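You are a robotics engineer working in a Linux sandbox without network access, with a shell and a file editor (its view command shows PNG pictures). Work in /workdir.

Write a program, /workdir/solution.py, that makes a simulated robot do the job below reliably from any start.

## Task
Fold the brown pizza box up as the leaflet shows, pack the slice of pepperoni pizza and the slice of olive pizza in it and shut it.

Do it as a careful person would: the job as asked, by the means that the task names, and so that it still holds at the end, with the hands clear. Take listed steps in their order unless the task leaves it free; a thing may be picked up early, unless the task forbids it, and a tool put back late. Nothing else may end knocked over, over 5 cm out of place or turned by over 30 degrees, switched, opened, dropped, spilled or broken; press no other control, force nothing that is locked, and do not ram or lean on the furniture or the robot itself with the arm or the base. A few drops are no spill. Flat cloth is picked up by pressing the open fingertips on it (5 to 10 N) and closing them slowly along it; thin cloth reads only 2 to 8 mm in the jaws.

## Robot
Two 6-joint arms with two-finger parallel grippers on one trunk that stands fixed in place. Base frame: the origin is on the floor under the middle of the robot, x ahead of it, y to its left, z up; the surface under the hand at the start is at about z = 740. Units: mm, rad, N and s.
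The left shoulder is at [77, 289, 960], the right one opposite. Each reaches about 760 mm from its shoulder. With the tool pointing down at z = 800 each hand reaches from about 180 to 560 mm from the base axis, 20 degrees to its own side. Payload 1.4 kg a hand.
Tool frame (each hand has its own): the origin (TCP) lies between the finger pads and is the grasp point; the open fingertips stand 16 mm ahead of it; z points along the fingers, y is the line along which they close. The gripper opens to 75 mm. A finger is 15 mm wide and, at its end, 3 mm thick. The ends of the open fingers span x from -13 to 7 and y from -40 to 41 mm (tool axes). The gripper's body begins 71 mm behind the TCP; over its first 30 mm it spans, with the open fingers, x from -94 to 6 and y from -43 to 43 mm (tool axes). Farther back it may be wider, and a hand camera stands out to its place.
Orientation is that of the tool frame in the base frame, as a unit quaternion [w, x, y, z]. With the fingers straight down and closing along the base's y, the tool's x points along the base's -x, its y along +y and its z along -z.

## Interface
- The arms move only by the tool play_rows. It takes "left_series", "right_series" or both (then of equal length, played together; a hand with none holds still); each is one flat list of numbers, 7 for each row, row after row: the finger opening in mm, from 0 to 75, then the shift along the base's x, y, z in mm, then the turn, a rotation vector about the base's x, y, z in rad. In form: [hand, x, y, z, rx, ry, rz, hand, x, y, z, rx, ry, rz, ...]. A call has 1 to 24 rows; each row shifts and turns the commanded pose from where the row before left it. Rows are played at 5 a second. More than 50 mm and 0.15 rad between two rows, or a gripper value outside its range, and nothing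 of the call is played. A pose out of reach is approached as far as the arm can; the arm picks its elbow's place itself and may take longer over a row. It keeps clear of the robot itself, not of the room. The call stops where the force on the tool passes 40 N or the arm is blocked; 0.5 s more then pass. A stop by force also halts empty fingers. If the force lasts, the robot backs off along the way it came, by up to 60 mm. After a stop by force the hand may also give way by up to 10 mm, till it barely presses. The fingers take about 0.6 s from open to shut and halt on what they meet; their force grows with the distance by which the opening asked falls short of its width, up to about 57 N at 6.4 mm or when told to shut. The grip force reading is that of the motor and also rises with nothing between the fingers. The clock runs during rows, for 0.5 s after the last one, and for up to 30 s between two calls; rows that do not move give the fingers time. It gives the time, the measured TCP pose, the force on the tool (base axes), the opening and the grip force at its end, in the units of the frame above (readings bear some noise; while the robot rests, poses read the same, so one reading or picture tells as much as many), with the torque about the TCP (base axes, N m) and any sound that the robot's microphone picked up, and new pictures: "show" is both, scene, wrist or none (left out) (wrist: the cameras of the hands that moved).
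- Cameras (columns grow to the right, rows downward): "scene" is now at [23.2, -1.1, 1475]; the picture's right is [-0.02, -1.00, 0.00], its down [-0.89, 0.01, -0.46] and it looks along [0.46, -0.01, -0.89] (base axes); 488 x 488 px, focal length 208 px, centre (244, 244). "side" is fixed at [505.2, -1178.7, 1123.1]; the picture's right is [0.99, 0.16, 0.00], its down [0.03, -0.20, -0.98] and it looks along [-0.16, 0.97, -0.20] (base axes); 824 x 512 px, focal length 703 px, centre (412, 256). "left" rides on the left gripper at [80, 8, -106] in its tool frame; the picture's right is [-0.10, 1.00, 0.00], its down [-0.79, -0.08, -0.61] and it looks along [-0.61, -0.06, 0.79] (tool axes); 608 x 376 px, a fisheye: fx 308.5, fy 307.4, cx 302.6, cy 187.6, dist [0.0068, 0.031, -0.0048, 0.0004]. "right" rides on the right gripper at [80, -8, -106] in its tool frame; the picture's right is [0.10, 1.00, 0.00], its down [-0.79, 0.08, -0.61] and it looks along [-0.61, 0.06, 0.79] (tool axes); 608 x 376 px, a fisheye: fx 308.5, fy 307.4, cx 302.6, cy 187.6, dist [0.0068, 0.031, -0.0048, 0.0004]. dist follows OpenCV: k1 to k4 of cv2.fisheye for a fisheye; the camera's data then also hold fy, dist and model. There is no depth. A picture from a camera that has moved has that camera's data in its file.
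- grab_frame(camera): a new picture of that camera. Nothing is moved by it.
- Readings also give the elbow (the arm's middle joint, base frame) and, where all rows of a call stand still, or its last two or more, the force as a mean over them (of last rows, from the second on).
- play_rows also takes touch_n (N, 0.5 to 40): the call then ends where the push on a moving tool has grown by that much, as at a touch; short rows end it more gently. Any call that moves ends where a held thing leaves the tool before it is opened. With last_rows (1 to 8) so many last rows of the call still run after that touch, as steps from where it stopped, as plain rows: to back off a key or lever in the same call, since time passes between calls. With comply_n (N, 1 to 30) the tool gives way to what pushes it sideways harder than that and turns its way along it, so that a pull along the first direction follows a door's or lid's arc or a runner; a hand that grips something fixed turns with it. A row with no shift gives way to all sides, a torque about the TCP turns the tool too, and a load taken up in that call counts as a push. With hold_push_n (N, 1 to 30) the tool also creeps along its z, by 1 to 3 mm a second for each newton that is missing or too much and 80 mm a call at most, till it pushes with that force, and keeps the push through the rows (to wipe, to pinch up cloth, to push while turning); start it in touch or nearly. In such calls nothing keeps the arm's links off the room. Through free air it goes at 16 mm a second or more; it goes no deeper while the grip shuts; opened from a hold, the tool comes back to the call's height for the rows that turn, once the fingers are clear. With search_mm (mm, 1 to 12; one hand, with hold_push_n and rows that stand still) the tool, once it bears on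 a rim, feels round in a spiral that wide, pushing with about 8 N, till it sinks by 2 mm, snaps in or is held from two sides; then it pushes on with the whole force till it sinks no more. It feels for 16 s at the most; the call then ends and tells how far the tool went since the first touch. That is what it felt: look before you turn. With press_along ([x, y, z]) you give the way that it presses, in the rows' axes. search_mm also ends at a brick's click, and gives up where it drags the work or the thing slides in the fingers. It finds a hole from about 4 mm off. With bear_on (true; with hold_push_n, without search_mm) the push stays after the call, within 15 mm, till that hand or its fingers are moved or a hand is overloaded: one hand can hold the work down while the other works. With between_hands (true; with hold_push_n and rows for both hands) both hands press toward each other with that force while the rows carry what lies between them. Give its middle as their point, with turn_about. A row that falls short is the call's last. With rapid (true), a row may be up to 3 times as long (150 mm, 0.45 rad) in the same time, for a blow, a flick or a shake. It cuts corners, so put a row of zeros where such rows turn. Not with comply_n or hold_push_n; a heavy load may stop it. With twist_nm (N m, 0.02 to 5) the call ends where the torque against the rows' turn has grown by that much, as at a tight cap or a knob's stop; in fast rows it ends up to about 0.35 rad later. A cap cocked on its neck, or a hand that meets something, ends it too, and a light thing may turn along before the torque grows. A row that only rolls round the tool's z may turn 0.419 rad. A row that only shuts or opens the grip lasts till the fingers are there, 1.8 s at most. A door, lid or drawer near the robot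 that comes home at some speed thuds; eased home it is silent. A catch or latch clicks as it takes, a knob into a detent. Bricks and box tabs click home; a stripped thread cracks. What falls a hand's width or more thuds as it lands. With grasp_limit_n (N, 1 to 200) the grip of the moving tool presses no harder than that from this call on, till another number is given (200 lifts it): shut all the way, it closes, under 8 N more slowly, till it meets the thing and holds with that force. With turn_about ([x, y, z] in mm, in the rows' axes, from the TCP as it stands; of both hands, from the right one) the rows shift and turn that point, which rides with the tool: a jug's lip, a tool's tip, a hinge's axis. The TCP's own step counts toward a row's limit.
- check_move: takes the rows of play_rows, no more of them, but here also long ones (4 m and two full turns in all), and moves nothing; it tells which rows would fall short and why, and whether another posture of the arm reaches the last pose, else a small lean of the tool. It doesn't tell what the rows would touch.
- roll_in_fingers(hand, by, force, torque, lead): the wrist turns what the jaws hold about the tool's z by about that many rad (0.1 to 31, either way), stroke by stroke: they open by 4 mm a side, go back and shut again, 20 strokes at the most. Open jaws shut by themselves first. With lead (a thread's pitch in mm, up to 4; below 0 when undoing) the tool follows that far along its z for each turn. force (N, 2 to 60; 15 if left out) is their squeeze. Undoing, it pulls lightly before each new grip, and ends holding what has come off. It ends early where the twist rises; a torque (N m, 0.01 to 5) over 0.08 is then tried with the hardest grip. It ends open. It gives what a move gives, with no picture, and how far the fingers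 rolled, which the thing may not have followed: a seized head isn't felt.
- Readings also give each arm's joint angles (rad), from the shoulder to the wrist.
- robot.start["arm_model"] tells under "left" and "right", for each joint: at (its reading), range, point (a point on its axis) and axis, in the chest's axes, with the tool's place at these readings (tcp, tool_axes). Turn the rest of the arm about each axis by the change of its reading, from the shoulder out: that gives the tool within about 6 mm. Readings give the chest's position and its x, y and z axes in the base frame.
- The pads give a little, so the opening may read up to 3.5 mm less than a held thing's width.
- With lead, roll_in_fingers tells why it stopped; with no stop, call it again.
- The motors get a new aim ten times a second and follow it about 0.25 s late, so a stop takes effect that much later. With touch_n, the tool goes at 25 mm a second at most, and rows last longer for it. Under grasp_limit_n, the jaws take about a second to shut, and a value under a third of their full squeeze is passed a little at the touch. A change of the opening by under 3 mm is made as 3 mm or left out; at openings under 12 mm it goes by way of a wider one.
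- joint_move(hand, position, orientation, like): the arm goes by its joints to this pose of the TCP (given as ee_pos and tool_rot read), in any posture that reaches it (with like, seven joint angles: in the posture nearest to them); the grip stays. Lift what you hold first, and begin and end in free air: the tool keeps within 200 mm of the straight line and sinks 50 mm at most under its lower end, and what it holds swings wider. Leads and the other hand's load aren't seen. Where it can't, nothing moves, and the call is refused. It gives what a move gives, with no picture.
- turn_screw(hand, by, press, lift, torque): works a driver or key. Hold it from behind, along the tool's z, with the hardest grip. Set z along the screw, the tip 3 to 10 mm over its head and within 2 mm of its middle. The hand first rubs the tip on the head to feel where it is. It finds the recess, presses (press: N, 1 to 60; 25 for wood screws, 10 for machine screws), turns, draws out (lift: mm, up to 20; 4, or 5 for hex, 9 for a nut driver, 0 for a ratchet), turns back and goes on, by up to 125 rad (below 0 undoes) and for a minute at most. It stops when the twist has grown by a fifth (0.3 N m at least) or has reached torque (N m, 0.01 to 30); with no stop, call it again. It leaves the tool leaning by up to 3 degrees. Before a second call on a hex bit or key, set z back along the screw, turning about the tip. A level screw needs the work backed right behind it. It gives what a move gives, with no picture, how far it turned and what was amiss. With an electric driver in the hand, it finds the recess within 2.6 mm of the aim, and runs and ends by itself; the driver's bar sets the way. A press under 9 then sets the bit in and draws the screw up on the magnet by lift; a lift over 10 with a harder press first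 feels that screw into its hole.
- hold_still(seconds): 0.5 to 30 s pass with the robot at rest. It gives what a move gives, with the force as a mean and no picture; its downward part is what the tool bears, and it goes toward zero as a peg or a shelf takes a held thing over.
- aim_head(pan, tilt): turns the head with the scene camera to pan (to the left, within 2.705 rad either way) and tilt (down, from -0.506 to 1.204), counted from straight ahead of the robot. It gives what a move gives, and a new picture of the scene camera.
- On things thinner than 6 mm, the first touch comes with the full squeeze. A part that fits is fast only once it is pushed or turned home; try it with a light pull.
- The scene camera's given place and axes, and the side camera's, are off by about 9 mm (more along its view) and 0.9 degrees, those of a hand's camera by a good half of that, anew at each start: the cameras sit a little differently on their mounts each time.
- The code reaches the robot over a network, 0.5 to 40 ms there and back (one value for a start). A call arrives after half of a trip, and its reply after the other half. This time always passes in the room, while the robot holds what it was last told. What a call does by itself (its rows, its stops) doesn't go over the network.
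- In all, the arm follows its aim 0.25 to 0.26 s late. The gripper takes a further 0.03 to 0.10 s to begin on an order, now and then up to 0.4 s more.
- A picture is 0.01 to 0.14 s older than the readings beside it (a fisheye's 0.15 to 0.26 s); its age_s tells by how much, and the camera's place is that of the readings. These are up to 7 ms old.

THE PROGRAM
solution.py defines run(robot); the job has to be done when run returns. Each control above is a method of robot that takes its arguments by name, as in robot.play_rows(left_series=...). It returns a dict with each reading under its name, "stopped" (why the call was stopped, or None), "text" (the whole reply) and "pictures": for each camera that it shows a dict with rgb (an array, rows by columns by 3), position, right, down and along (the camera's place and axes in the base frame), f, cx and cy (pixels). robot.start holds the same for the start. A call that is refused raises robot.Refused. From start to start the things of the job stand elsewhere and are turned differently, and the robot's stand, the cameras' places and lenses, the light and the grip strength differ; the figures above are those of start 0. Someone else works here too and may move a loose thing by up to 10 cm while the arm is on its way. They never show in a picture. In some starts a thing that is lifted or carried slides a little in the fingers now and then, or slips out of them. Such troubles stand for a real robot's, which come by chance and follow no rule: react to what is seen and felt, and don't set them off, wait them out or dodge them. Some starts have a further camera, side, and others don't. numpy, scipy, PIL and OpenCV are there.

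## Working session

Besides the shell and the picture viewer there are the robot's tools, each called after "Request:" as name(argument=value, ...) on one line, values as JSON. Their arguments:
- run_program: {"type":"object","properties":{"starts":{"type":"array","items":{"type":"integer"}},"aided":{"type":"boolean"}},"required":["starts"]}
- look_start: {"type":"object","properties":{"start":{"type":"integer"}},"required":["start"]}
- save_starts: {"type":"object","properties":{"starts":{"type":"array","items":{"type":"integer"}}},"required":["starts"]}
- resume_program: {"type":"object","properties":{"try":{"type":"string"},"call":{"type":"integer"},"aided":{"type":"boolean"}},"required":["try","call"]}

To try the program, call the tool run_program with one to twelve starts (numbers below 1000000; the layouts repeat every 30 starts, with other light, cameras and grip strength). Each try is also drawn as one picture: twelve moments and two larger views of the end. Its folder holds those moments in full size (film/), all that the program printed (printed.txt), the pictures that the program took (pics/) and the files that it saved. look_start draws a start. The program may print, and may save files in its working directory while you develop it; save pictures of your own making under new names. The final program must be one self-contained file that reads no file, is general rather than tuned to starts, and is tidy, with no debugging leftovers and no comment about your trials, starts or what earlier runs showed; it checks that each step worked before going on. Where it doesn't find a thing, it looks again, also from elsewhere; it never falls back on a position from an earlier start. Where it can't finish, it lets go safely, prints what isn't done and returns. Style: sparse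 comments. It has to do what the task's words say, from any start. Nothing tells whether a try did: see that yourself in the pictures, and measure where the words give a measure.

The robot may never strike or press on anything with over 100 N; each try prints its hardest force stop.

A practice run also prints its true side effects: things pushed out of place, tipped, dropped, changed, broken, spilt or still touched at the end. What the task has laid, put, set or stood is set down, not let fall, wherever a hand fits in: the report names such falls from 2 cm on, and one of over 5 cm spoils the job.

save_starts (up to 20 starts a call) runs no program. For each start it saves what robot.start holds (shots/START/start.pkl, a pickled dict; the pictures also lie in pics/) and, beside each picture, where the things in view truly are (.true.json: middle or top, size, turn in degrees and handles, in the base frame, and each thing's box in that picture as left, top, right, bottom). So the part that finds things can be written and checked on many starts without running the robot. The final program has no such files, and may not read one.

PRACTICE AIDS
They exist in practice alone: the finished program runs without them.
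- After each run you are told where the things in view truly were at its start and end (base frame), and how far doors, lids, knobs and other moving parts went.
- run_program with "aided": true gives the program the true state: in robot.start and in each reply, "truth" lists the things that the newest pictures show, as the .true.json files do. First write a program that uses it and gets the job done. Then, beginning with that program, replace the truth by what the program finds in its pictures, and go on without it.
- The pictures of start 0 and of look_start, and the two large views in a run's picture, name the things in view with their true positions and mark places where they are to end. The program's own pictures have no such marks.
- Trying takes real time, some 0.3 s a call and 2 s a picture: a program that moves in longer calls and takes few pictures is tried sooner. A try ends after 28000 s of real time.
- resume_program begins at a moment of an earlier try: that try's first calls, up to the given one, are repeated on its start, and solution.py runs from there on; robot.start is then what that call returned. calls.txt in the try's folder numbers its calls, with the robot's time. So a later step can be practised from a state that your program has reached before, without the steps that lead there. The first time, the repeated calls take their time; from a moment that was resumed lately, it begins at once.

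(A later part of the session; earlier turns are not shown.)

```bash
cd /workdir && cat src/b_arm.py src/d_rig.py src/z_run.py
```

```text
LINK_MASS = vec(1.47, 0.98, 0.47, 0.40, 0.75)
STIFFNESS = vec(80, 80, 80, 10, 10, 10) * 1e3
JOINT_MARGIN = vec(0.1, 0.1, 0.1, 0.08, 0.1, 0.06)
HOME = vec(0.4, 0.7, 1.5, 0.9, 1.57, 0.0)


class Arm:
    """One arm: its error model, its planned rows, and the pose that it was last told."""

    # Joint offsets, joint gains, backlash, shift of the base, shift and turn of the camera.
    MEAN = np.r_[np.zeros(12), vec(-3, -1, 0, -1, 0, -1.5) / 1e3, np.zeros(9)]
    SPREAD = np.r_[vec(20, 25, 25, 45, 45, 50) / 1e3, np.full(6, 0.01), np.full(6, 0.0012),
                   2, 2, 4, np.full(3, 6.0), np.full(3, 0.009)]

    def __init__(self, start, side):
        self.side, self.sign = side, 1 if side == "left" else -1
        self.chain = Chain(start, side)
        self.errors = self.MEAN.copy()
        self.read(start)
        self.told = self.chain.pose(self.q)
        self.q_told, self.q_plan = self.q.copy(), self.q.copy()
        self.drift, self.trail, self.rows = np.zeros(6), np.zeros((2, 6)), []
        self.opening, self.push, self.aside, self.load = 75.0, np.zeros(6), np.zeros(3), None
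        view = View(start["pictures"][side], side)
        w, x, y, z = start[side + "_tool_rot"]
        r = Rotation.from_quat([x, y, z, w]).as_matrix()
        self.mount = r.T @ (view.p - start[side + "_ee_pos"]) - TIP * Z, r.T @ view.r

    def read(self, reply):
        self.q = np.array(reply[self.side + "_joint angles"])[JOINTS]
        self.width = reply[self.side + "_width"]
        self.force = vec(*reply.get(self.side + "_mean force", reply[self.side + "_force"]))

    def true_joints(self, q, errors):
        return q + errors[:6] + errors[6:12] * (q - HOME) + errors[12:18] * self.drift

    def pose(self, q=None, errors=None):
        errors = self.errors if errors is None else errors
        p, r = self.chain.pose(self.true_joints(self.q if q is None else q, errors))
        return p + errors[18:21], r

    def lag(self):
        return self.pose(self.q_plan)[0] - self.pose()[0]

    def balls(self, q, opening=None):
        opening = self.opening if opening is None else opening
        return self.chain.balls(self.true_joints(q, self.errors), opening) + self.errors[18:21]

    def camera(self, q=None, errors=None):
        errors = self.errors if errors is None else errors
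        p, r = self.pose(q, errors)
        return p + r @ (self.mount[0] + errors[21:24]), r @ rot_exp(errors[24:]) @ self.mount[1]

    def solve(self, p, r):
        """Joint readings for stacked true poses, and the room (rad) to the nearest limit."""
        e, chain = self.errors, self.chain
        q, spare = chain.solve(p - e[18:21], r)
        q = (q - self.true_joints(np.zeros(6), e)) / (1 + e[6:12])
        room = np.minimum(q - chain.low, chain.high - q) - JOINT_MARGIN
        return q, np.minimum(room.min(-1), (spare - 6) / 100)

    def dead_band(self, q):
        """How far each joint trails its aim through friction."""
        p, r, points, axes = self.chain.frames(q)
        centres = np.vstack([(points[1:4] + points[2:5]) / 2, points[5], p + r @ vec(-35, 0, -100)])
        load = abs(LINK_MASS @ cross(centres - points[1], 9.81e-3 * Z) @ axes[1])
        return vec(5, 3 + 2.1 * load, 15, 13, 10, 9) / 1e3

    def lead(self, q):
        band = self.dead_band(q) + np.where(self.drift > 0, *self.trail)
        return self.drift * band + self.chain.torques(q, self.push) / STIFFNESS

    def last_aim(self):
        return self.rows[-1][0] if self.rows else self.q_told

    def add_aim(self, aim):
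        aim = np.clip(aim, self.chain.low + 0.03, self.chain.high - 0.03)
        last = self.last_aim()
        (p0, r0), (p1, r1) = self.chain.pose(last), self.chain.pose(aim)
        count = int(max(norm(p1 - p0) / 45, norm(rot_log(r1 @ r0.T)) / 0.135)) + 1
        self.rows += [(last + (aim - last) * (i + 1) / count, self.opening) for i in range(count)]

    def add(self, q):
        self.drift = np.clip(self.drift + (q - self.q_plan) / 0.002, -1, 1)
        self.q_plan = q
        self.add_aim(q + self.lead(q))

    def line(self, p=None, r=None, opening=None, push=None, step=30.0, rows=1):
        """Plan a straight move of the fingertips; push is the force to press with at its end."""
        p0, r0 = self.pose(self.q_plan)
        p, r = p0 if p is None else p, r0 if r is None else r
        spin = rot_log(r @ r0.T)
        pushes = self.push, self.push if push is None else np.r_[push, 0, 0, 0][:6]
        openings = self.opening, self.opening if opening is None else opening
        harder = norm(pushes[1][:3]) - norm(pushes[0][:3])
        count = int(np.ceil(max(rows, norm(p - p0) / step, norm(spin) / 0.11, harder / 3)))
        for t in np.arange(1, count + 1) / count:
            self.push = pushes[0] + (pushes[1] - pushes[0]) * t
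            self.opening = openings[0] + (openings[1] - openings[0]) * t
            q, room = self.solve(p0 + (p - p0) * t, rot_exp(spin * t) @ r0)
            if room < -0.25:
                raise Failed(f"a pose is out of the {self.side} arm's reach")
            self.add(q)

    def shift(self, by, **options):
        self.line(self.pose(self.q_plan)[0] + by, **options)

    def withdraw(self, distance, opening=None):
        """Stop pressing, open, and draw the fingers back along themselves."""
        self.line(push=np.zeros(3), rows=2)
        if opening is not None:
            self.grip(opening)
        self.shift(-distance * self.pose(self.q_plan)[1][:, 2], step=15)

    def retreat(self):
        """Let go and draw back as far as the arm can, along the fingers and then upward."""
        with suppress(Failed):
            self.withdraw(30, min(75, self.width + 25) if self.width > 1.5 else None)
        with suppress(Failed):
            self.shift(45 * Z, step=15)

    def grip(self, opening, rows=3):
        self.opening = opening
        self.wait(rows)

    def wait(self, rows):
        self.rows += [(self.last_aim(), self.opening)] * rows

    def trim(self):
        """Learn from what the joints still lack, and plan a row that takes it up."""
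        error = self.q_plan - self.q
        self.trail += np.array([self.drift > 0.9, self.drift < -0.9]) * error * self.drift
        self.trail = np.clip(self.trail, -0.4 * self.dead_band(self.q), 0.6 * self.dead_band(self.q))
        self.drift = np.where(np.abs(error) > 0.003, np.sign(error), self.drift)
        self.add_aim(self.q_plan + self.lead(self.q_plan))

    def series(self, count):
        self.wait(max(0, count - len(self.rows)))
        values = []
        for self.q_told, opening in self.rows[:count]:
            p, r = self.chain.pose(self.q_told)
            p = p + self.aside
            shift = p - TIP * r[:, 2] - self.told[0] + TIP * self.told[1][:, 2]
            values += [np.clip(opening, 0, 75), *shift, *rot_log(r @ self.told[1].T)]
            self.told = p, r
        del self.rows[:count]
        return [float(v) for v in values]

    def resume(self, rows):
        """Go on with these rows from where a stop has left the arm."""
        aim, opening = rows[0]
        self.rows = [(q, opening) for q in np.linspace(self.q_told, aim, 9)[1:]] + rows[1:]

    def forget_plan(self):
        self.rows, self.push, self.drift, self.aside = [], np.zeros(6), np.zeros(6), np.zeros(3)
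        self.q_plan = self.q.copy()
def attitude(heading, lean=(0, 0), pitch=0):
    """The tool pointing down; the wrist goes over by lean, and back from its heading by pitch."""
    over = rot_exp(rad(vec(-lean[1], lean[0], 0)))
    return over @ turn(Z, rad(heading)) @ DOWN @ turn(Y, -rad(pitch))


def block(p, r, low, high):
    low, high = vec(*low), vec(*high)
    return p + r @ (low + high) / 2, r, (high - low) / 2


def gap(balls, radii, blocks):
    """The least distance between each stack of balls and some blocks."""
    least = np.full(balls.shape[:-2], 1e3)
    for centre, r, half in blocks:
        d = np.abs((balls - centre) @ r) - half
        far = norm(np.maximum(d, 0), axis=-1) + np.minimum(d.max(-1), 0) - radii
        least = np.minimum(least, far.min(-1))
    return least


def gap_between(a, b):
    square = dot(a, a)[..., None] + dot(b, b)[..., None, :] - 2 * a @ b.swapaxes(-1, -2)
    return (np.sqrt(np.abs(square)) - Chain.RADII[:, None] - Chain.RADII).min((-1, -2))


def card_blocks(frames):
    return [block(p, r, PANELS[name][3].min(0) - 1.4 * Z, PANELS[name][3].max(0) + 1.4 * Z)
            for name, (p, r) in frames.items()]


TRUNK = [block(np.zeros(3), np.eye(3), (-165, -435, 793), (165, 435, 860)),
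         block(np.zeros(3), np.eye(3), (-100, -350, 860), (105, 350, 1500))]
TOP = block(np.zeros(3), np.eye(3), (0, -1e3, 0), (1e3, 1e3, TABLE))
SOFT = 4
PARKED = vec(-0.7, 0.05, 1.75, 1.34, 1.57, -0.7)
FINGER = np.vstack([grid((8, -8), (-2, 5), [2]), grid((8, -52), (-2, 24), [-48]),
                    grid((8, -94), (-2, 36), [-68])])


class Rig:
    """Both arms and the cameras."""

    def __init__(self, robot):
        self.robot = robot
        self.left, self.right = Arm(robot.start, "left"), Arm(robot.start, "right")
        self.arms = {"left": self.left, "right": self.right}
        self.box = Tracker(self.arms)
        self.things, self.edge, self.clicks = [], (np.zeros(3), -X), 0
        self.random = np.random.default_rng(1)

    def other(self, arm):
        return self.right if arm is self.left else self.left

    def room(self, arm, q):
        """How much more than the usual distance the arm keeps from everything."""
        other, true = self.other(arm), arm.balls(q)
        told = arm.chain.balls(q, arm.opening)
        return np.min([
            gap(told[..., :-6, :], Chain.RADII[:-6], TRUNK) - 22,
            gap_between(told, other.chain.balls(other.last_aim(), other.opening)) - 35,
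            gap_between(true, other.balls(other.q_plan)) - 25,
            gap(true, Chain.RADII, [TOP, *self.things, *card_blocks(self.box.frames())]) - 30],
            axis=0)

    def route(self, arm, goal):
        """Plan a clear way to some joint angles."""
        start, share = arm.q_plan, np.linspace(0, 1, 16)[:, None]
        ends = np.minimum(self.room(arm, np.array([start, goal])) - 3, 0)
        allowed = np.r_[ends[0] * (1 - share[:, 0]), ends[1] * share[:, 0]]
        for spread in (0.1, 0.25, 0.5, 0.8):
            stray = self.random.normal(0, spread, (120, 6)) * self.random.random((120, 1)) ** 0.5
            stray[0] = 0
            via = np.clip((start + goal) / 2 + stray, arm.chain.low + 0.25, arm.chain.high - 0.25)
            ways = np.concatenate([start + (via - start)[:, None] * share,
                                   via[:, None] + (goal - via)[:, None] * share], 1)
            clear = (self.room(arm, ways) >= allowed).all(1)
            if clear.any():
                best = via[np.where(clear, norm(stray, axis=1), np.inf).argmin()]
                for a, b in ((start, best), (best, goal)):
                    count = int(np.abs(b - a).max() / 0.1) + 1
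                    for t in np.arange(1, count + 1) / count:
                        arm.add(a + (b - a) * t)
                return
        raise Failed(f"there is no clear way for the {arm.side} arm")

    def play(self, **options):
        while any(arm.rows for arm in self.arms.values()):
            moving = {arm: list(arm.rows) for arm in self.arms.values() if arm.rows}
            count = min(24, max(len(rows) for rows in moving.values()))
            series = {arm.side + "_series": arm.series(count) for arm in moving}
            try:
                reply = self.read(self.robot.play_rows(**series, **options))
            except self.robot.Refused as refusal:
                reply = {"stopped": str(refusal)}
            why = reply["stopped"] or "".join(f"{key} {reply[key]}" for key in reply if "out of reach" in key)
            if why:
                row = self.row_to_resume(why)
                for arm in self.arms.values():
                    rest = moving.get(arm, [])[row - 1:] or [(arm.q_told, arm.opening)]
                    self.take_up(arm)
                    arm.resume(rest)
                if not row:
                    for arm in self.arms.values():
                        arm.forget_plan()
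                    raise Failed(why)

    def row_to_resume(self, why):
        """The row from which a call can go on, or 0; a hand too near the robot first steps aside."""
        loose = re.search(r"row (\d+).*held thing left", why)
        if loose and not (self.left.load or self.right.load):
            return int(loose[1])
        near = re.search(r"(left|right) hand out of reach.*?row (\d+): the arm would meet the (\w+)", why)
        if near and norm(self.arms[near[1]].aside) < 15:
            arm = self.arms[near[1]]
            arm.aside = arm.aside + 6 * (arm.sign * Y if near[3] == "other" else X)
            return int(near[2])
        return 0

    def take_up(self, arm):
        """After a stop, tell the arm the pose that it has, so that its aim is known again."""
        arm.q_told = np.clip(arm.q, arm.chain.low + 0.03, arm.chain.high - 0.03)
        p, r = arm.told = arm.chain.pose(arm.q_told)
        with suppress(self.robot.Refused):
            self.read(self.robot.joint_move(
                hand=arm.side, position=(p - TIP * r[:, 2]).tolist(), like=np.insert(arm.q, 2, 0).tolist(),
                orientation=np.roll(Rotation.from_matrix(r).as_quat(), 1).tolist()))

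    def read(self, reply):
        for arm in self.arms.values():
            arm.read(reply)
        self.clicks += str(reply.get("heard")).count("click")
        return reply

    def settle(self, arm, within=1.5):
        self.play()
        for _ in range(3):
            if norm(arm.lag()) < within:
                break
            arm.trim()
            arm.wait(1)
            self.play()

    def insist(self, *arms):
        """Push a little harder where the card holds the fingers back."""
        self.play()
        for _ in range(2):
            if max(norm(arm.lag()) for arm in arms) < 3:
                break
            for arm in arms:
                force = np.clip(arm.push[:3] + arm.lag() * vec(0.17, 0.17, 0.35), -7, 7)
                arm.line(push=np.r_[force, arm.push[3:]])
                arm.wait(1)
            self.play()

    def clench(self, arm, force=200):
        """Shut the fingers till they meet something or each other."""
        for _ in range(8):
            before = arm.width
            arm.grip(0, 4)
            self.play(grasp_limit_n=force)
            if arm.width < 3.5 or abs(arm.width - before) < 1:
                break

    def move(self, arm, pose, place=None, **pace):
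        pose = pose.at(self.box.place if place is None else place)
        arm.line(pose.p, pose.r, pose.opening, pose.push, **pace)

    def travel(self, arm, goal, **options):
        self.route(arm, goal)
        self.play(**options)
        if arm.aside.any():
            arm.aside = np.zeros(3)
            arm.wait(1)
            self.play()

    def visit(self, arm, pose, place=None):
        pose = pose.at(self.box.place if place is None else place)
        goal, room = arm.solve(pose.p, pose.r)
        if room < -0.25:
            raise Failed(f"a pose is out of the {arm.side} arm's reach")
        arm.push, arm.opening = np.zeros(6), pose.opening
        self.play()
        self.travel(arm, goal, grasp_limit_n=SOFT if arm.load else 200)

    def park(self, arm):
        if np.abs(arm.q_plan - PARKED).max() > 0.02:
            arm.push = np.zeros(6)
            self.travel(arm, PARKED)

    def picture(self, camera):
        """A new picture, in which the robot's own parts are marked."""
        view = self.box.aim(View(self.robot.grab_frame(camera=camera)["pictures"][camera], camera))
        around = unit(grid(*[(-1, 0, 1)] * 3))
        if camera == "scene":
            view.paint(view.free, TRUNK[0][0] + np.sign(around) * (TRUNK[0][2] + vec(8, 8, -20)) - 20 * Z, 0)
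        for arm in self.arms.values():
            p, r = arm.pose()
            for side in (1, -1):
                view.paint(view.free, p + (FINGER + arm.width / 2 * Y) * vec(1, side, 1) @ r.T, 0)
            view.paint(view.free, p + grid((8, -45, -96), (-68, 0, 68), (-68, -90)) @ r.T, 0)
            if arm.side != camera:
                balls = arm.balls(arm.q)[:, None] + around * (Chain.RADII[:, None, None] + 4)
                upper = arm.chain.frames(arm.q)[2][1:3, None] + 48 * around
                for part in (balls[8:13], balls[12:15], balls[[12, 15, 16, 17]], balls[17:23], upper):
                    view.paint(view.free, part.reshape(-1, 3), 0)
        return view
def run(robot):
    job = Job(robot)
    steps = list(job.steps())
    while steps and job.achieve(*steps[0][1:]):
        del steps[0]
    job.finish()
    if steps:
        print("Not done:", "; ".join(dict.fromkeys(step[0] for step in steps)))
    else:
        print("The box is folded, packed and shut.")
```

```bash
cd /workdir && cat src/e_moves.py
```

```text
class Pose:
    """Fingertips, tool axes and opening in some frame, and the force and torque to press with."""

    def __init__(self, p, r, opening=0.0, force=(0, 0, 0), torque=(0, 0, 0)):
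        self.p, self.r, self.opening, self.push = p, r, opening, vec(*force, *torque)

    def off(self, shift, opening=None):
        return Pose(self.p + shift, self.r, self.opening if opening is None else opening)

    def at(self, place):
        r = turn(Z, place[2])
        return Pose(vec(*place[:2], TABLE + CARD / 2) + r @ self.p, r @ self.r, self.opening,
                    r @ self.push[:3], r @ self.push[3:])


def upward(angle, sign=1):
    return vec(0, sign * np.cos(rad(angle)), np.sin(rad(angle)))


def along_folds(sign, lengths, angles):
    """A point on the outer face of the front (-1) or back (1) row of panels, and the way it folds."""
    sums = np.cumsum(angles)
    normal = upward(sums[-1] + 90, sign)
    point = sum(length * upward(angle, sign) for length, angle in zip(lengths, sums))
    return sign * 91.5 * Y + point - normal * CARD / 2, normal


def on_inner(front, top, inner, reach):
    return along_folds(-1, (48.2, 6.8, reach), (front, top, inner))


def on_lid(back, lid, reach):
    return along_folds(1, (48.2, reach), (back, lid))


def on_flap(lid, flap, reach):
    return along_folds(1, (48.2, 173.1, reach), (90, lid, flap))


class Creaser:
    """One finger pins the card beside a crease while the other raises the panel beyond it."""

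    def __init__(self, hinge, along, flip, pitch):
        _, point, self.out, _ = PANELS[hinge]
        self.axis, self.pitch = cross(self.out, Z), pitch
        self.point = point + along * self.axis + (6 * abs(np.sin(rad(pitch))) - CARD / 2) * Z
        self.heading = deg(np.arctan2(self.axis[1], self.axis[0])) + flip
        self.cost = abs(pitch) + abs(along) / 20

    @classmethod
    def ways(cls, hinge):
        return [cls(hinge, *way) for way in grid((-30, 0, 30), (0, 180), (-10, 0, 10, 20))]

    def pose(self, lean, width, back, height=CARD, opening=None, press=0, roll=0, pull=0, share=1):
        r = attitude(self.heading, self.out * lean, self.pitch)
        half = r[:, 1] * np.sign(r[:, 1] @ self.out) * (width / 2 + 1.25)
        return Pose(self.point - back * self.out + height * Z + half, r,
                    width if opening is None else opening, -press * Z - pull * self.out,
                    cross(half * share, press * Z) + roll * self.axis)

    def views(self):
        """From straight above, a low fold looks like none; it shows better from beyond its edge."""
        return [Viewer(self.pose(0, 75, back, 75), back / 8) for back in (-20, 0, 22, 60)]

    def keys(self):
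        return [self.pose(5.5, 75, 22, 75), self.pose(5.5, 75, 22, press=18, share=0),
                self.pose(-33, 62, 20, press=23, roll=270, pull=3),
                self.pose(-33, 50, 46, press=23, roll=250, pull=3),
                self.pose(-25, 28, 46, press=23, roll=-60, pull=3)]


class Sweeper:
    """The shut fingertips swing an ear in; only their very end touches it, low down."""

    EDGES = unit(grid((0, -0.88), (-0.25, 0.25), [-1]))

    def __init__(self, hinge, side_frame, reach, heading, twist, lean):
        self.hinge, self.frame, self.reach = hinge, side_frame, reach
        self.heading, self.twist, self.lean = heading, twist, lean
        self.path = [self.pose(angle) for angle in np.linspace(-12, EAR_FOLD, 5)]
        self.cost = np.mean([deg(np.arccos(-pose.r[2, 2])) for pose in self.path]) / 3 + abs(twist) / 60

    @classmethod
    def ways(cls, hinge, folds):
        """An ear that is bent already resists less, so the soft wrist swings wider."""
        frame = panel_frames(None, folds)[PANELS[hinge][0]]
        reach = 41 if folds[HINGES.index(hinge)] < 0.2 else 36
        return [cls(hinge, frame, reach, *way, lean) for way in grid(range(0, 360, 30), range(-90, 91, 45))
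                for lean in ((0, 0), (0, 16), (0, -16), (0, -32), (-18, 0))]

    def pose(self, angle, force=1.4):
        _, point, out, _ = PANELS[self.hinge]
        (p, r), axis = self.frame, cross(out, Z)
        ear = r @ turn(axis, rad(angle))
        tool = attitude(self.heading + self.twist * angle / EAR_FOLD, self.lean)
        ahead = unit(r @ turn(axis, rad(max(angle, 15)))[:, 2] * vec(1, 1, 0))
        for _ in range(2):
            edge = max(self.EDGES @ tool.T, key=ahead.dot)
            over = np.arcsin(edge @ ahead) + rad(np.interp(angle, [45, 120], [3, -8]))
            tool = turn(unit(cross(ahead, edge)), max(0, over)) @ tool
        behind = CARD / 2 + np.abs(ear[:, 2] @ tool) @ vec(6, 2.5, 0)
        reach = np.interp(angle, [15, 55], [46, self.reach])
        tip = p + r @ vec(99.5 * self.hinge[1], point[1], 0) + reach * ear @ out - behind * ear[:, 2]
        return Pose(tip, tool, force=force * ear[:, 2])

    def hover(self, angle):
        return self.pose(angle).off(vec(16 * self.hinge[1], 0, 70))

    def keys(self):
        return [self.hover(-12), *self.path]


class Presser:
    """The shut fingertips press on one spot."""

    LEANS = [(0, 0)] + [size * turn(Z, rad(angle))[:2, 0] for size in (18, 36)
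                        for angle in range(0, 360, 45)]

    def __init__(self, spot, heading, lean, cost):
        self.spot, self.r, self.cost = spot, attitude(heading, lean), cost + norm(lean) / 12

    @classmethod
    def ways(cls, spots, best):
        return [cls(vec(*spot, 2), heading, lean, norm(spot - best[:2]) / 60)
                for spot in spots for heading in range(0, 360, 60) for lean in cls.LEANS]

    def clears_walls(self):
        hull = self.spot + (FINGER[:, None] * grid([1], (1, -1), (0.7, 1))).reshape(-1, 3) @ self.r.T
        return np.abs(hull[hull[:, 2] < 56, :2]).max() < 76

    def pose(self, height=0, force=0):
        return Pose(self.spot + height * Z, self.r, force=-force * Z)

    def keys(self):
        return [self.pose(0, 20)]


class Pincher:
    """Grips a side wall, or the doubled front wall, from above."""

    def __init__(self, wall, along, flip, lean):
        self.wall, self.along, self.flip, self.lean = wall, along, flip, lean
        self.cost = abs(lean) / 10

    @classmethod
    def ways(cls, walls):
        return [cls(wall, *way) for wall in walls
                for way in grid((-35, 0, 35), (0, 180), (-30, -15, 0, 15, 30))]

    def pose(self, height, opening=0.0, force=(0, 0, 0), wall=None, aside=0):
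        wall = wall or self.wall
        _, point, out, _ = PANELS[wall]
        axis = np.abs(cross(out, Z))
        p = point + axis * self.along + out * (aside - 3.4 * (wall == "front")) + height * Z
        return Pose(p, attitude(90 * axis[1] + self.flip, axis * self.lean), opening, force)

    def keys(self):
        return [self.pose(72, 45), self.pose(14)]


class SideHolder(Pincher):
    """Holds first one side wall, then the other, upright while the front wall is rolled."""

    @classmethod
    def ways(cls):
        ways = [cls(("side", -1), *way) for way in grid((22, 30, 38, 45, 55), (0, 180), (5, 15, 25, 33, 40))]
        for way in ways:
            way.cost = abs(way.lean - 15) / 10 + abs(way.along - 40) / 20
        return [way for way in ways if way.along + way.lean < (72 if way.flip else 40)]

    def keys(self):
        press, far = (0, -3, -20), ("side", 1)
        return [self.pose(28), *[self.pose(4, 0, press)] * 3, self.pose(72, 45),
                self.pose(72, 45, wall=far), *[self.pose(4, 0, press, far)] * 3]


class Hoister(Pincher):
    """Lifts the lid by a wing, so near to its crease that only the back wall's crease gives."""

    @classmethod
    def ways(cls, wings):
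        ways = []
        for wing, along, lean, top, last in product(wings, (-40, -20), (0, 20), (58, 66, 74), (25, 40)):
            ways.append(cls(wing, along, 180, lean))
            ways[-1].top, ways[-1].last, ways[-1].cost = top, last, along / 12 - top / 4
        return ways

    def raised(self, angle, force=0):
        spin, crease = turn(X, rad(angle)), PANELS["back"][1]
        r = attitude(270, (0, np.interp(angle, [0, self.top], [self.lean, self.last]) - angle))
        return Pose(crease + spin @ (self.pose(22).p - crease) + 8 * r[:, 2], r, force=force * spin[:, 2])

    def keys(self):
        return [self.pose(72, 45), *(self.raised(share * self.top, 3) for share in (0, 0.5, 1, 1))]


class Crosswise:
    """A hand whose jaws open along the box, so that its pads lie along the cross creases."""

    OFFSETS, PITCHES, USUAL = (-40, -20, 0, 20), (0, 10, 20, 30), (0, 0)

    def __init__(self, offset, flip, pitch):
        self.offset, self.flip, self.pitch = offset, flip, -pitch if flip else pitch
        self.cost = abs(offset - self.USUAL[0]) / 15 + abs(pitch - self.USUAL[1]) / 5 + flip / 60

    @classmethod
    def ways(cls):
        return [cls(*way) for way in grid(cls.OFFSETS, (0, 180), cls.PITCHES)]

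    def pose(self, point, lean, width=0.0, finger=0, force=(0, 0, 0)):
        """The front (-1) or the back (1) fingertip at a point."""
        half = finger * width / 2 * upward(-lean)
        p = point + self.offset * X - half + 6 * abs(np.sin(rad(self.pitch))) * upward(90 - lean)
        return Pose(p, attitude(self.flip, (0, lean), self.pitch), width, force, cross(half, Z * force[2]))


class Roller(Crosswise):
    """Raises the front wall and rolls the inner wall over the ears."""

    OFFSETS, PITCHES, USUAL = (-42, -22, 0, 20), (5, 15, 22, 29, 36), (-22, 15)

    @property
    def tab(self):
        return 2.7 * (abs(self.offset) > 30)

    def under(self, y, z, force=(0, 0, 0)):
        return self.pose(vec(0, y - self.tab, z), -36, force=force)

    def raising(self, angle):
        edge, normal = on_inner(angle, 8, 7, 44.5 + self.tab)
        return self.pose(edge - 12.5 * upward(max(angle + 15, 63), -1) - 2.5 * Y,
                         np.interp(angle, [10, 60], [-36, -30]),
                         force=2.3 * normal + np.interp(angle, [10, 50], [2, 0]) * Y)

    def rolling(self, top, inner, reach, lean, force, width=None, front=90.5):
        point, normal = on_inner(front, top, inner, reach)
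        jaws = upward(-lean)
        point = point - 2.5 * jaws * (normal @ jaws > 0) - 1.5 * upward(90 - lean)
        width = width or max((point[1] + 92.9) / jaws[1], 8.4)
        return self.pose(point, lean, width, 1, normal * force if np.isscalar(force) else force)

    def bent(self, inner=16, out=0):
        """Drawn outward, the ridge creases further although the ears hold the inner wall up."""
        pose = self.rolling(46, inner, 32, -38, (0, -out, -7))
        pose.p += out * vec(0, -18, -9)
        return pose

    def rolled(self, angle):
        top = min(angle - 13, 97)
        return self.rolling(top, angle - top, np.interp(angle, [60, 100], [32, 39]),
                            np.interp(angle, [60, 100, 160], [-38, -30, 3]),
                            vec(0, 6, -4) + np.interp(angle, [100, 160], [0, 1]) * vec(0, -3, 2))

    def squeezing(self, lean, opening, press=1):
        return self.pose(vec(0, -92.9 + max(opening, 9) / 2, 14), lean, opening, force=(0, 1, -press))

    def keys(self):
        return [self.under(-208, 6), self.raising(50), self.raising(90), *[self.bent()] * 3,
                self.rolled(110), self.rolled(160), self.rolled(160).off(60 * Z, 35)]


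class Latcher:
    """The shut fingertips lie across the ridge of the front wall and press on it."""

    def __init__(self, along, heading, lean):
        self.along, self.r = along, attitude(heading, (-lean, 0))
        self.cost = abs(along) / 15 + abs(heading % 180 - 90) / 15 + lean / 5

    @classmethod
    def ways(cls):
        return [cls(*way) for way in grid((-30, 0, 30), (50, 90, 130, 230, 270, 310), (0, 12, 24))]

    def ridge(self, height, force=0):
        return Pose(vec(self.along, -86.5, 51.5 + height), self.r, force=-force * Z)

    def keys(self):
        return [self.ridge(30), self.ridge(0, 22)]


class Lowerer(Crosswise):
    """The shut fingers lift the end of the lid, bring it over, and then back the box up."""

    OFFSETS, PITCHES = (-40, -20, 0, 20, 40), (-15, 0, 10, 20, 30)

    def raising(self, back, lid=6):
        edge, normal = on_lid(back, lid, 173)
        depth = np.interp(back, [30, 70], [14, 30])
        return self.pose(edge - depth * upward(max(back + lid, 62)) + 2.5 * Y,
                         np.interp(back, [30, 90], [35, 24]), force=1.2 * normal)

    def lowering(self, lid):
        point, normal = on_lid(90, lid, np.interp(lid, [6, 40], [143, 105]))
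        return self.pose(point + 2.5 * Y, np.interp(lid, [6, 40], [24, 35]), force=2 * normal)

    def backing(self, force=0):
        return self.pose(vec(0, 95.5, 41), 35, force=-force * Y)

    def keys(self):
        return [self.raising(8).off(60 * upward(55)), self.raising(90), self.lowering(30),
                *[self.lowering(60)] * 2, *[self.backing(4)] * 3]


class Tucker(Crosswise):
    """Holds the front wall's ridge, tucks the flap in behind it and presses the lid down."""

    USUAL = 0, 5

    def holding(self):
        return self.pose(vec(0, -88, 49.6), -50, 9, 1, (0, 3.5, -18))

    def tucking(self, lid, flap, force):
        point, normal = on_flap(lid, flap, 24)
        pose = self.pose(point, -30, 34, -1)
        return Pose(pose.p, pose.r, 34, force * normal)

    def pressing(self, height, force=0):
        return self.pose(vec(0, -65, 49.6 + height), -15, force=-force * Z)

    def keys(self):
        return [*[self.holding()] * 4, self.tucking(57, 55, 0).off(vec(0, 0, 30)),
                self.tucking(64, 80, 2.5), self.tucking(79, 101, 4), self.pressing(0, 6)]


class Server:
    """Takes a slice by its cut sides, next to its centre of weight, and lays it in the box."""

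    def __init__(self, flip, pitch, lean, berth=None, cost=0):
        self.grip, self.berth = (flip, pitch, lean), berth
        self.r = attitude(flip - 90, (lean, 0), pitch)
        low = 3 + 5 * abs(np.sin(rad(pitch))) + 18 * abs(np.sin(rad(lean)))
        self.p = vec(0, 5 + pitch / 6 if flip else 11 - pitch / 6, low - CARD / 2)
        self.cost = cost or pitch ** 2 / 100 + lean ** 2 / 14 + flip / 120

    @classmethod
    def ways(cls):
        return [cls(*way) for way in grid((0, 180), range(-16, 41, 8), range(-12, 13, 4))]

    def pose(self, floor, opening, place=(0, 0, 0)):
        """In the frame in which the slice has that place."""
        spin = turn(Z, place[2])
        return Pose(vec(*place[:2], floor) + spin @ self.p, spin @ self.r, opening)

    def hover(self, floor):
        return self.pose(floor + 12, 70).off(-55 * self.r[:, 2])

    def entering(self, height):
        """Nearer to the middle of the box, clear of its walls."""
        return self.pose(height, 0, self.berth * vec(0.6, 0.6, 1))

    def slip(self, by):
        self.p, self.r = (self.p - by * vec(1, 1, 0)) @ turn(Z, by[2]), turn(Z, -by[2]) @ self.r

    def keys(self):
        if self.berth is None:
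            return [self.hover(BOARD[2]), self.pose(BOARD[2], 70), self.pose(85, 70)]
        return [self.pose(CARD, 56, self.berth), self.pose(85, 56, self.berth), self.entering(80)]


class Raker:
    """The parted fingertips draw a far slice nearer, along -x."""

    def __init__(self, start, end, lean, cost):
        self.start, self.end, self.r, self.cost = start, end, attitude(0, lean), cost

    @classmethod
    def ways(cls, edge, pull):
        return [cls(edge + gap, edge + 7 - pull, size * turn(Z, rad(angle))[:2, 0], size / 4 - gap)
                for gap, size, angle in grid((22, 26, 30), range(9, 52, 3), range(150, 211, 15))]

    def pose(self, x, height=0):
        return Pose(vec(x, 0, BOARD[2] + 2 + np.abs(self.r[2, :2]) @ vec(6, 12) + height), self.r, 24)

    def keys(self):
        return [self.pose(x, height) for x in (self.start, self.end) for height in (0, 52)]


class Dragger:
    """The open fingertips press on the flat blank and slide it."""

    def __init__(self, spot, heading, pitch):
        self.spot, self.r, self.cost = spot, attitude(heading, pitch=pitch), pitch / 8

    @classmethod
    def ways(cls):
        return [cls(vec(*spot, 0), *way) for spot in grid((-35, 0, 35), (-35, 35))
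                for way in grid(range(0, 360, 45), (0, 15, 30))]

    def pose(self, height, force=(0, 0, 0)):
        return Pose(self.spot + height * Z, self.r, 75, force)

    def keys(self):
        return [self.pose(72), self.pose(2, -8 * Z)]


class Viewer:
    """The hand's camera looks down at a spot."""

    def __init__(self, pose, cost):
        self.pose, self.cost = pose, cost

    @classmethod
    def ways(cls, spot, distances):
        tools = [(attitude(heading, lean), norm(lean) / 8)
                 for heading in range(0, 360, 30) for lean in Presser.LEANS]
        return [cls(Pose(spot + r @ vec(0.42 * far - 28, 0, -far), r, 75), cost + far / 40)
                for r, cost in tools for far in distances if r[2] @ vec(0.4, 0, -0.92) > 0.7]

    def keys(self):
        return [self.pose]
```

```bash
cd /workdir && cat dev/harness.py && cat dev/mk.sh dev/sum.sh dev/lg.sh && ls | head -50 && ls runs 2>/dev/null | tail -30
```

```text
import pickle,time,os,builtins,traceback
np.set_printoptions(precision=1,suppress=True,linewidth=200)
def print(*a,**k):
    with open('log.txt','a') as f: builtins.print(*a,file=f)
TN={'front':'front wall','top':'wall top','inner':'inner wall','back':'back wall','lid':'lid','flap':'lid flap'}
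for _s,_n in((1,'right'),(-1,'left')):
    TN.update({('side',_s):_n+' side',('front ear',_s):_n+' front ear',('back ear',_s):_n+' back ear',('wing',_s):_n+' lid wing'})
def short(n): return n if isinstance(n,str) else ''.join(w[0] for w in n[0].split())+('+' if n[1]>0 else '-')
class Abort(Exception): pass
class Spy:
    KNOWN=('stopped','text','clock','truth','pictures','taken','chest','head pan','left_','right_','left joints allow','right joints allow','stops so far')
    def __init__(s,robot,n=0):
        s.r=robot;s.start=robot.start;s.Refused=robot.Refused;s.n=n;s.A={};s.job=None;s.note(robot.start)
    def note(s,r):
        s.clock=r.get('clock',0);s.last=r;s.T={t['name']:t for t in r.get('truth',[])}
        s.live={h:s.T['brown pizza box '+TN[h]]['now'] for h in HINGES if 'brown pizza box '+TN[h] in s.T}
        ch={h:v for h,v in s.live.items() if abs(v-s.A.get(h,0))>1.5};s.A.update(ch);return ch
    def place(s):
        b=s.T.get('brown pizza box')
        if not b: return None
        a=[(np.array(s.T['brown pizza box '+TN[h]]['pivot'][:2]),PANELS[h][1][:2]) for h in('front','back',('side',1),('side',-1)) if h in s.live]+[(np.array(b['centre'][:2]),np.zeros(2))]
        return least_squares(lambda x:np.r_[np.concatenate([x[:2]+turn(Z,x[2])[:2,:2]@q-p for p,q in a]),deg(x[2])-b['yaw']],[*b['centre'][:2],rad(b['yaw'])]).x
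    def __getattr__(s,name):
        f=getattr(s.r,name)
        def g(**kw):
            try: r=f(**kw)
            except s.Refused as e:
                print('! refused',name,e);raise
            s.n+=1;ch=s.note(r)
            if r.get('stopped'): print(f'! {s.n}',r['stopped'][:110])
            for k in r:
                if not k.startswith(s.KNOWN): print(f'! {s.n}',k,str(r[k])[:120])
            if name=='play_rows' and s.job:
                st=[x for x in traceback.extract_stack()[:-1] if x.name not in('play','slice_picture','settle','visit','look','glance','viewpoint','insist','still_picture','box_picture')][-1];b=s.T.get('brown pizza box',{});B=turn(Z,s.job.box.x[2]);o=''
                for a in s.job.arms.values():
                    a.read(r)
                    if a.side+'_series' in kw: o+=f" {a.side[0]}{np.round((a.pose()[0]-vec(*s.job.box.x[:2],741.4))@B)} lag{a.lag()@B} w{a.width} g{r.get(a.side+'_grip_force')} F{np.round(a.force@B)}"
                print(f'    {s.n} {st.name}:{st.lineno}{re.sub(r"  +"," ",o)} |',' '.join(f'{short(h)}={v:.0f}' for h,v in ch.items()) if st.name not in('seat_tabs','exp') else ' '.join(f'{s.live.get(h,-1):.1f}' for h in(*FRONT,*SIDES,*FRONT_EARS))+' tab%.2f/%.2f'%tuple(sum(l*upward(a,-1) for l,a in zip((48.2,6.8,49.2),np.cumsum([s.live.get(h,0) for h in FRONT])))[1:]),*map(int,b.get('centre',[])),b.get('yaw'),b.get('tilt'))
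            if STRICT and ('held thing' not in (r.get('stopped') or 'held thing') or any('out of reach' in k for k in r)): raise Abort('stop')
            return r
        return g
class Dev(Job):
    offset=None
    def play(s,**k):
        while FINE and traceback.extract_stack()[-2].name==FINE and any(len(a.rows)>2 for a in s.arms.values()):
            rest={a:a.rows[2:] for a in s.arms.values()}
            for a in rest: del a.rows[2:]
            super().play(**k)
            for a in rest: a.rows=rest[a]
        super().play(**k)
        if FAILAT and s.robot.n>=FAILAT[0]:
            del FAILAT[0]
            for a in s.arms.values(): s.take_up(a);a.forget_plan()
            raise Failed('injected')
    def picture(s,camera):
        v=super().picture(camera);r=s.robot;os.makedirs('v',exist_ok=True);pic=dict(r.last['pictures'][camera]);cv2.imwrite(f'v/{r.n:04d}_{camera}.jpg',pic.pop('rgb')[...,::-1],[1,97,cv2.IMWRITE_JPEG_SAMPLING_FACTOR,0x111111])
        v.rec=dict(n=r.n,cam=camera,pic=pic,x=s.box.x.copy(),cov=s.box.cov.astype('f8'),arms={k:(a.q,a.drift,a.width) for k,a in s.arms.items()},live=r.live,A=dict(r.A),place=r.place(),offset=s.offset,board=s.board,T={k:t for k,t in r.T.items() if 'pizza box ' not in k or 'leaflet' in k},by=[x.name for x in traceback.extract_stack()[-7:-1] if x.name not in('glance','still_picture')],hinges=None)
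        pickle.dump(v.rec,open(f'v/{r.n:04d}.pkl','wb'));return v
    def track(s,view,hinges=(),held=False):
        view.rec.update(hinges=hinges,held=held,fixed=set(s.box.fixed));pickle.dump(view.rec,open(f'v/{view.rec["n"]:04d}.pkl','wb'))
        w=s.box.locate(view,hinges,held);ok=w>0.3;r=s.robot;o=f'  L{r.n} {view.name[0]} {"ok" if ok else "NO"}{w:.2f}';t=r.place();bad=False
        if t is not None and s.offset is not None:
            e=(s.box.place-t-s.offset)*vec(1,1,57.3);o+=f' e{e}'
            if np.abs(e*vec(1,1,2)).max()>7:
                bad=True
                if RESCUE: s.box.adopt(np.r_[t+s.offset,s.box.folds,view.rec['x'][17:]],s.box.cov)
        for h,v in r.live.items():
            d=s.box.angle(h)-v
            if h in hinges or abs(d)>4: o+=f' {short(h)}={v:.0f}{d:+.0f}'
            if abs(d)>4:
                bad|=abs(d)>9
                if RESCUE: s.box.expect(h,v,1.5)
        print(o,'BAD' if bad else '');return ok or RESCUE
    def turned_out(s,arm,hoped,*feared):
        real=s.box.recognise;r=s.robot
        def spied(view,states,h):
            view.rec.update(states=states,fixed=set(s.box.fixed));pickle.dump(view.rec,open(f'v/{view.rec["n"]:04d}.pkl','wb'))
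            st=real(view,states,h);t=r.place()
            print(f'  L{r.n} recognise',None if st is None else states.index(st),'' if t is None or s.offset is None else (s.box.place-t-s.offset)*vec(1,1,57.3),*[f'{short(h)}={s.box.angle(h):.0f}/{r.A.get(h,0):.0f}' for h in hoped]);return st
        s.box.recognise=spied
        try: return super().turned_out(arm,hoped,*feared)
        finally: del s.box.recognise
    def seat_tabs(s,arm,way):
        s.extra=(arm.side,vars(way));save(s,7.5);super().seat_tabs(arm,way)
    def lay(s,arm,way,place):
        if DROP and DROP.pop(0):
            s.move(arm,way.pose(66,0),place,step=12);s.play();arm.load=None;arm.grip(arm.width+12);s.play();arm.load=way,place;arm.grip(0,15);s.play();raise Failed('test drop')
        super().lay(arm,way,place)
    def true_slice(s,kind):
        t=s.robot.T.get(f'slice of {kind} pizza')
        if kind==UPTURNED: t=next((dict(t,yaw=t['yaw']+180) for k,t in s.robot.T.items() if 'slice' in k and t['tilt']>150),None)
        if t is None or s.offset is None: return None
        p=vec(*t['centre'][:2],0)-vec(*s.origin[:2],0);return vec(*(turn(Z,s.offset[2])@p)[:2]+s.origin[:2]+s.offset[:2],rad(t['yaw'])+s.offset[2])
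    def survey(s):
        ok=super().survey();print('  survey',ok);r=s.robot;t=r.place()
        if t is not None: s.origin=t;s.offset=s.box.place-t;print('  offset',s.offset*vec(1,1,57.3))
        print('  box',s.box.place*vec(1,1,57.3),'board',s.board*vec(1,1,57.3),'leaflet',s.things[0][0],'edge',s.edge[0][0].round(),s.edge[1]);return ok
    def prepare(s,*a,**k):
        t=time.process_time();o=super().prepare(*a,**k);n=len(o)//2
        print('  plan',s.box.place*vec(1,1,57.3),*[f'{x.side[0]}:{type(w).__name__}'+','.join(f'{k[:3]}{np.round(v)}' for k,v in vars(w).items() if k in('offset','flip','pitch','along','lean','heading','twist','grip','berth','cost')) for x,w in zip(o[:n],o[n:])],f'{time.process_time()-t:.0f}s');return o
    def carry(s,arm,way,path):
        print('  carry',arm.side[0],getattr(way,'wall','drag'),path[0]*vec(1,1,57.3),path[-1]*vec(1,1,57.3));super().carry(arm,way,path)
    def report(s,e):
        s.planner.caution=0 if isinstance(e,OutOfReach) else min(s.planner.caution+5,12)
        print('!',s.robot.n,'FAILED',str(e)[:50],*[f'{x.name}:{x.lineno}' for x in traceback.extract_tb(e.__traceback__)][1:])
        if STRICT: raise Abort('failed')
    def check_surroundings(s,views):
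        old=s.board,s.leaflet;super().check_surroundings(views)
        for n,a,b in zip(('board','leaflet'),old,(s.board,s.leaflet)):
            if a is not None and a is not b: print('!',s.robot.n,'MOVED',n,a,b)
def flat(o): return {k:v for k,v in vars(o).items() if k not in('robot','arms','left','right','box','chain','planner')}
uid=time.time()
def save(job,i):
    spy=job.robot;r=spy.last;name=f'ck{i}' if i%1==0 else f'ck{i}_{spy.n}'
    pickle.dump((tuple(r['left_joint angles'])+tuple(r['right_joint angles'])+(r['clock'],),uid,name),open(name+'.key','wb'))
    pickle.dump((spy.n,i,dict(spy.start,pictures={k:dict(p,rgb=p['rgb'][:2,:2]) for k,p in spy.start['pictures'].items()}),spy.A,[flat(o) for o in(job,job.left,job.right,job.box)]),open(name+'.pkl','wb'))
def run(robot):
    spy=Spy(robot);first=0;key=tuple(robot.start['left_joint angles'])+tuple(robot.start['right_joint angles'])+(robot.start['clock'],)
    if robot.start['clock']>1:
        import glob
        C=[pickle.load(open(f,'rb')) for f in glob.glob('/workdir/runs/*/ck*.key')];_,run_,k=min((np.abs(np.array(c[0])-key).sum(),c[1],c[2]) for c in C)
        f=[f for f in glob.glob('/workdir/runs/*/ck*.key') if pickle.load(open(f,'rb'))[1:]==(run_,k)][0]
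        if 'FROM' in globals(): f='/workdir/runs/%s.key'%FROM[2]
        spy.n,first,spy.start,spy.A,D=pickle.load(open(f[:-3]+'pkl','rb'));job=Dev(spy);print('RESUMED',f)
        for o,d in zip((job,job.left,job.right,job.box),D): vars(o).update(d)
        job.things=[leaflet_block(job.leaflet),*board_blocks(job.board)]
        if 'FROM' in globals():
            rec=pickle.load(open('/workdir/runs/%s/v/%04d.pkl'%FROM[:2],'rb'));job.box.adopt(rec['x'],rec['cov']);spy.n=FROM[1];spy.A=rec['A'];vars(job).update(FROM[3])
            for a in job.arms.values(): a.read(robot.start);a.opening=a.width;job.take_up(a);a.forget_plan()
    else: job=Dev(spy)
    real=find_slice
    def spied(view,kind,floor,*a):
        p,m=real(view,kind,floor,*a);t=job.true_slice(kind);e=None if t is None else vec(*(p-t)[:2],deg(wrap(p[2]-t[2])));print(f'  S{spy.n}',kind,p*vec(1,1,57.3),f'{m:.2f}',e)
        return (t,1) if RESCUE and t is not None and np.abs(e).max()>14 else (p,m)
    globals()['find_slice']=spied
    real2=gauge_slice
    def spied2(view,kind,place,floor,sq):
        p,m=real2(view,kind,place,floor,sq);t=job.true_slice(kind);T=spy.T.get(f'slice of {kind} pizza',{})
        view.rec.update(gauge=(kind,place,floor));pickle.dump(view.rec,open(f'v/{view.rec["n"]:04d}.pkl','wb'))
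        print(f'  G{spy.n}',kind,f'{m:.2f} sq{sq} floor {floor:.0f} moved',within(place,p)*vec(1,1,57.3),'err',None if t is None else vec(*(p-t)[:2],deg(wrap(p[2]-t[2]))),T.get('centre',[0,0,749])[2]-749,T.get('tilt'));return p,m
    globals()['gauge_slice']=spied2
    spy.job=job
    try:
        if 'exp' in globals(): return exp(job)
        for i,step in enumerate(job.steps()):
            if i<first: continue
            if i>=LAST: break
            if i>first:
                job.left.wait(1);job.play();save(job,i)
            print(f'STEP {i} call {spy.n} {spy.clock:.0f}s cpu{time.process_time():.0f}',step[0])
            if not job.achieve(*step[1:]): raise Failed(step[0])
        job.finish()
        print('END done',spy.n,spy.clock)
    except Exception as e:
        print('END',spy.n,repr(e),[f'{x.name}:{x.lineno}' for x in traceback.extract_tb(e.__traceback__)][1:])
        if not STRICT: job.finish()
    spy.grab_frame(camera='scene');print('FINAL',' '.join(f'{short(h)}={v:.0f}' for h,v in {**spy.A,**spy.live}.items()))
#!/bin/bash
# usage: mk.sh 'STRICT=1;RESCUE=1;LAST=99'
cd /workdir; { echo "import os;os.environ['OPENBLAS_NUM_THREADS']='1'"; for f in src/[a-y]_*.py dev/harness.py; do cat $f; echo; echo; done; echo "STRICT=1;RESCUE=1;LAST=99;FINE=0;FAILAT=[];DROP=[];$1"; } > solution.py; python3 -c "import solution"
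#!/bin/bash
for r in /workdir/runs/$1*; do echo "== $(basename $r) $(grep '^STEP' $r/log.txt | awk '{printf "%s:%s ", $2, $4}')"; grep '^!\|^END\|^FINAL' $r/log.txt | sed 's/<run_path>.//; s/(the readings are.*\[/[/; s/(the readings are.*//; s/; the commanded pose.*//; s/the force on the tool passed its limit/F/; s/stopped in row/row/; s/.achieve:[0-9]*., //' | grep -v "FAILED Failed: row" | cut -c1-${2:-130} | awk -v n=${3:-12} '{a[NR]=$0} END{for(i=1;i<=NR;i++) if(i<=n-2||i>NR-2) print a[i]}'; done
#!/bin/bash
# lg.sh run-glob from to
awk -v a=$2 -v b=$3 '{n=$1; if($1=="!")n=$2; if($1 ~ /^[LG][0-9]/)n=substr($1,2); if(n+0>=a && n+0<=b) print}' /workdir/runs/$1/log.txt | sed 's/^ *//; s/\. / /g; s/\.\]/]/g; s/\[ /[/g' | cut -c1-${4:-170}
dev
exp
old
pics
runs
shots
solution.py
src
start0
068_start1
069_start60
069_start65
069_start66
069_start75
069_start76
069_start78
070_start75
071_start75
072_start0
073_start0
074_start75
075_start75
076_start75
077_start75
078_start66
079_start66
080_start66
081_start100
081_start101
081_start102
081_start103
081_start104
081_start106
081_start107
081_start108
081_start109
081_start91
081_start97
081_start99
```

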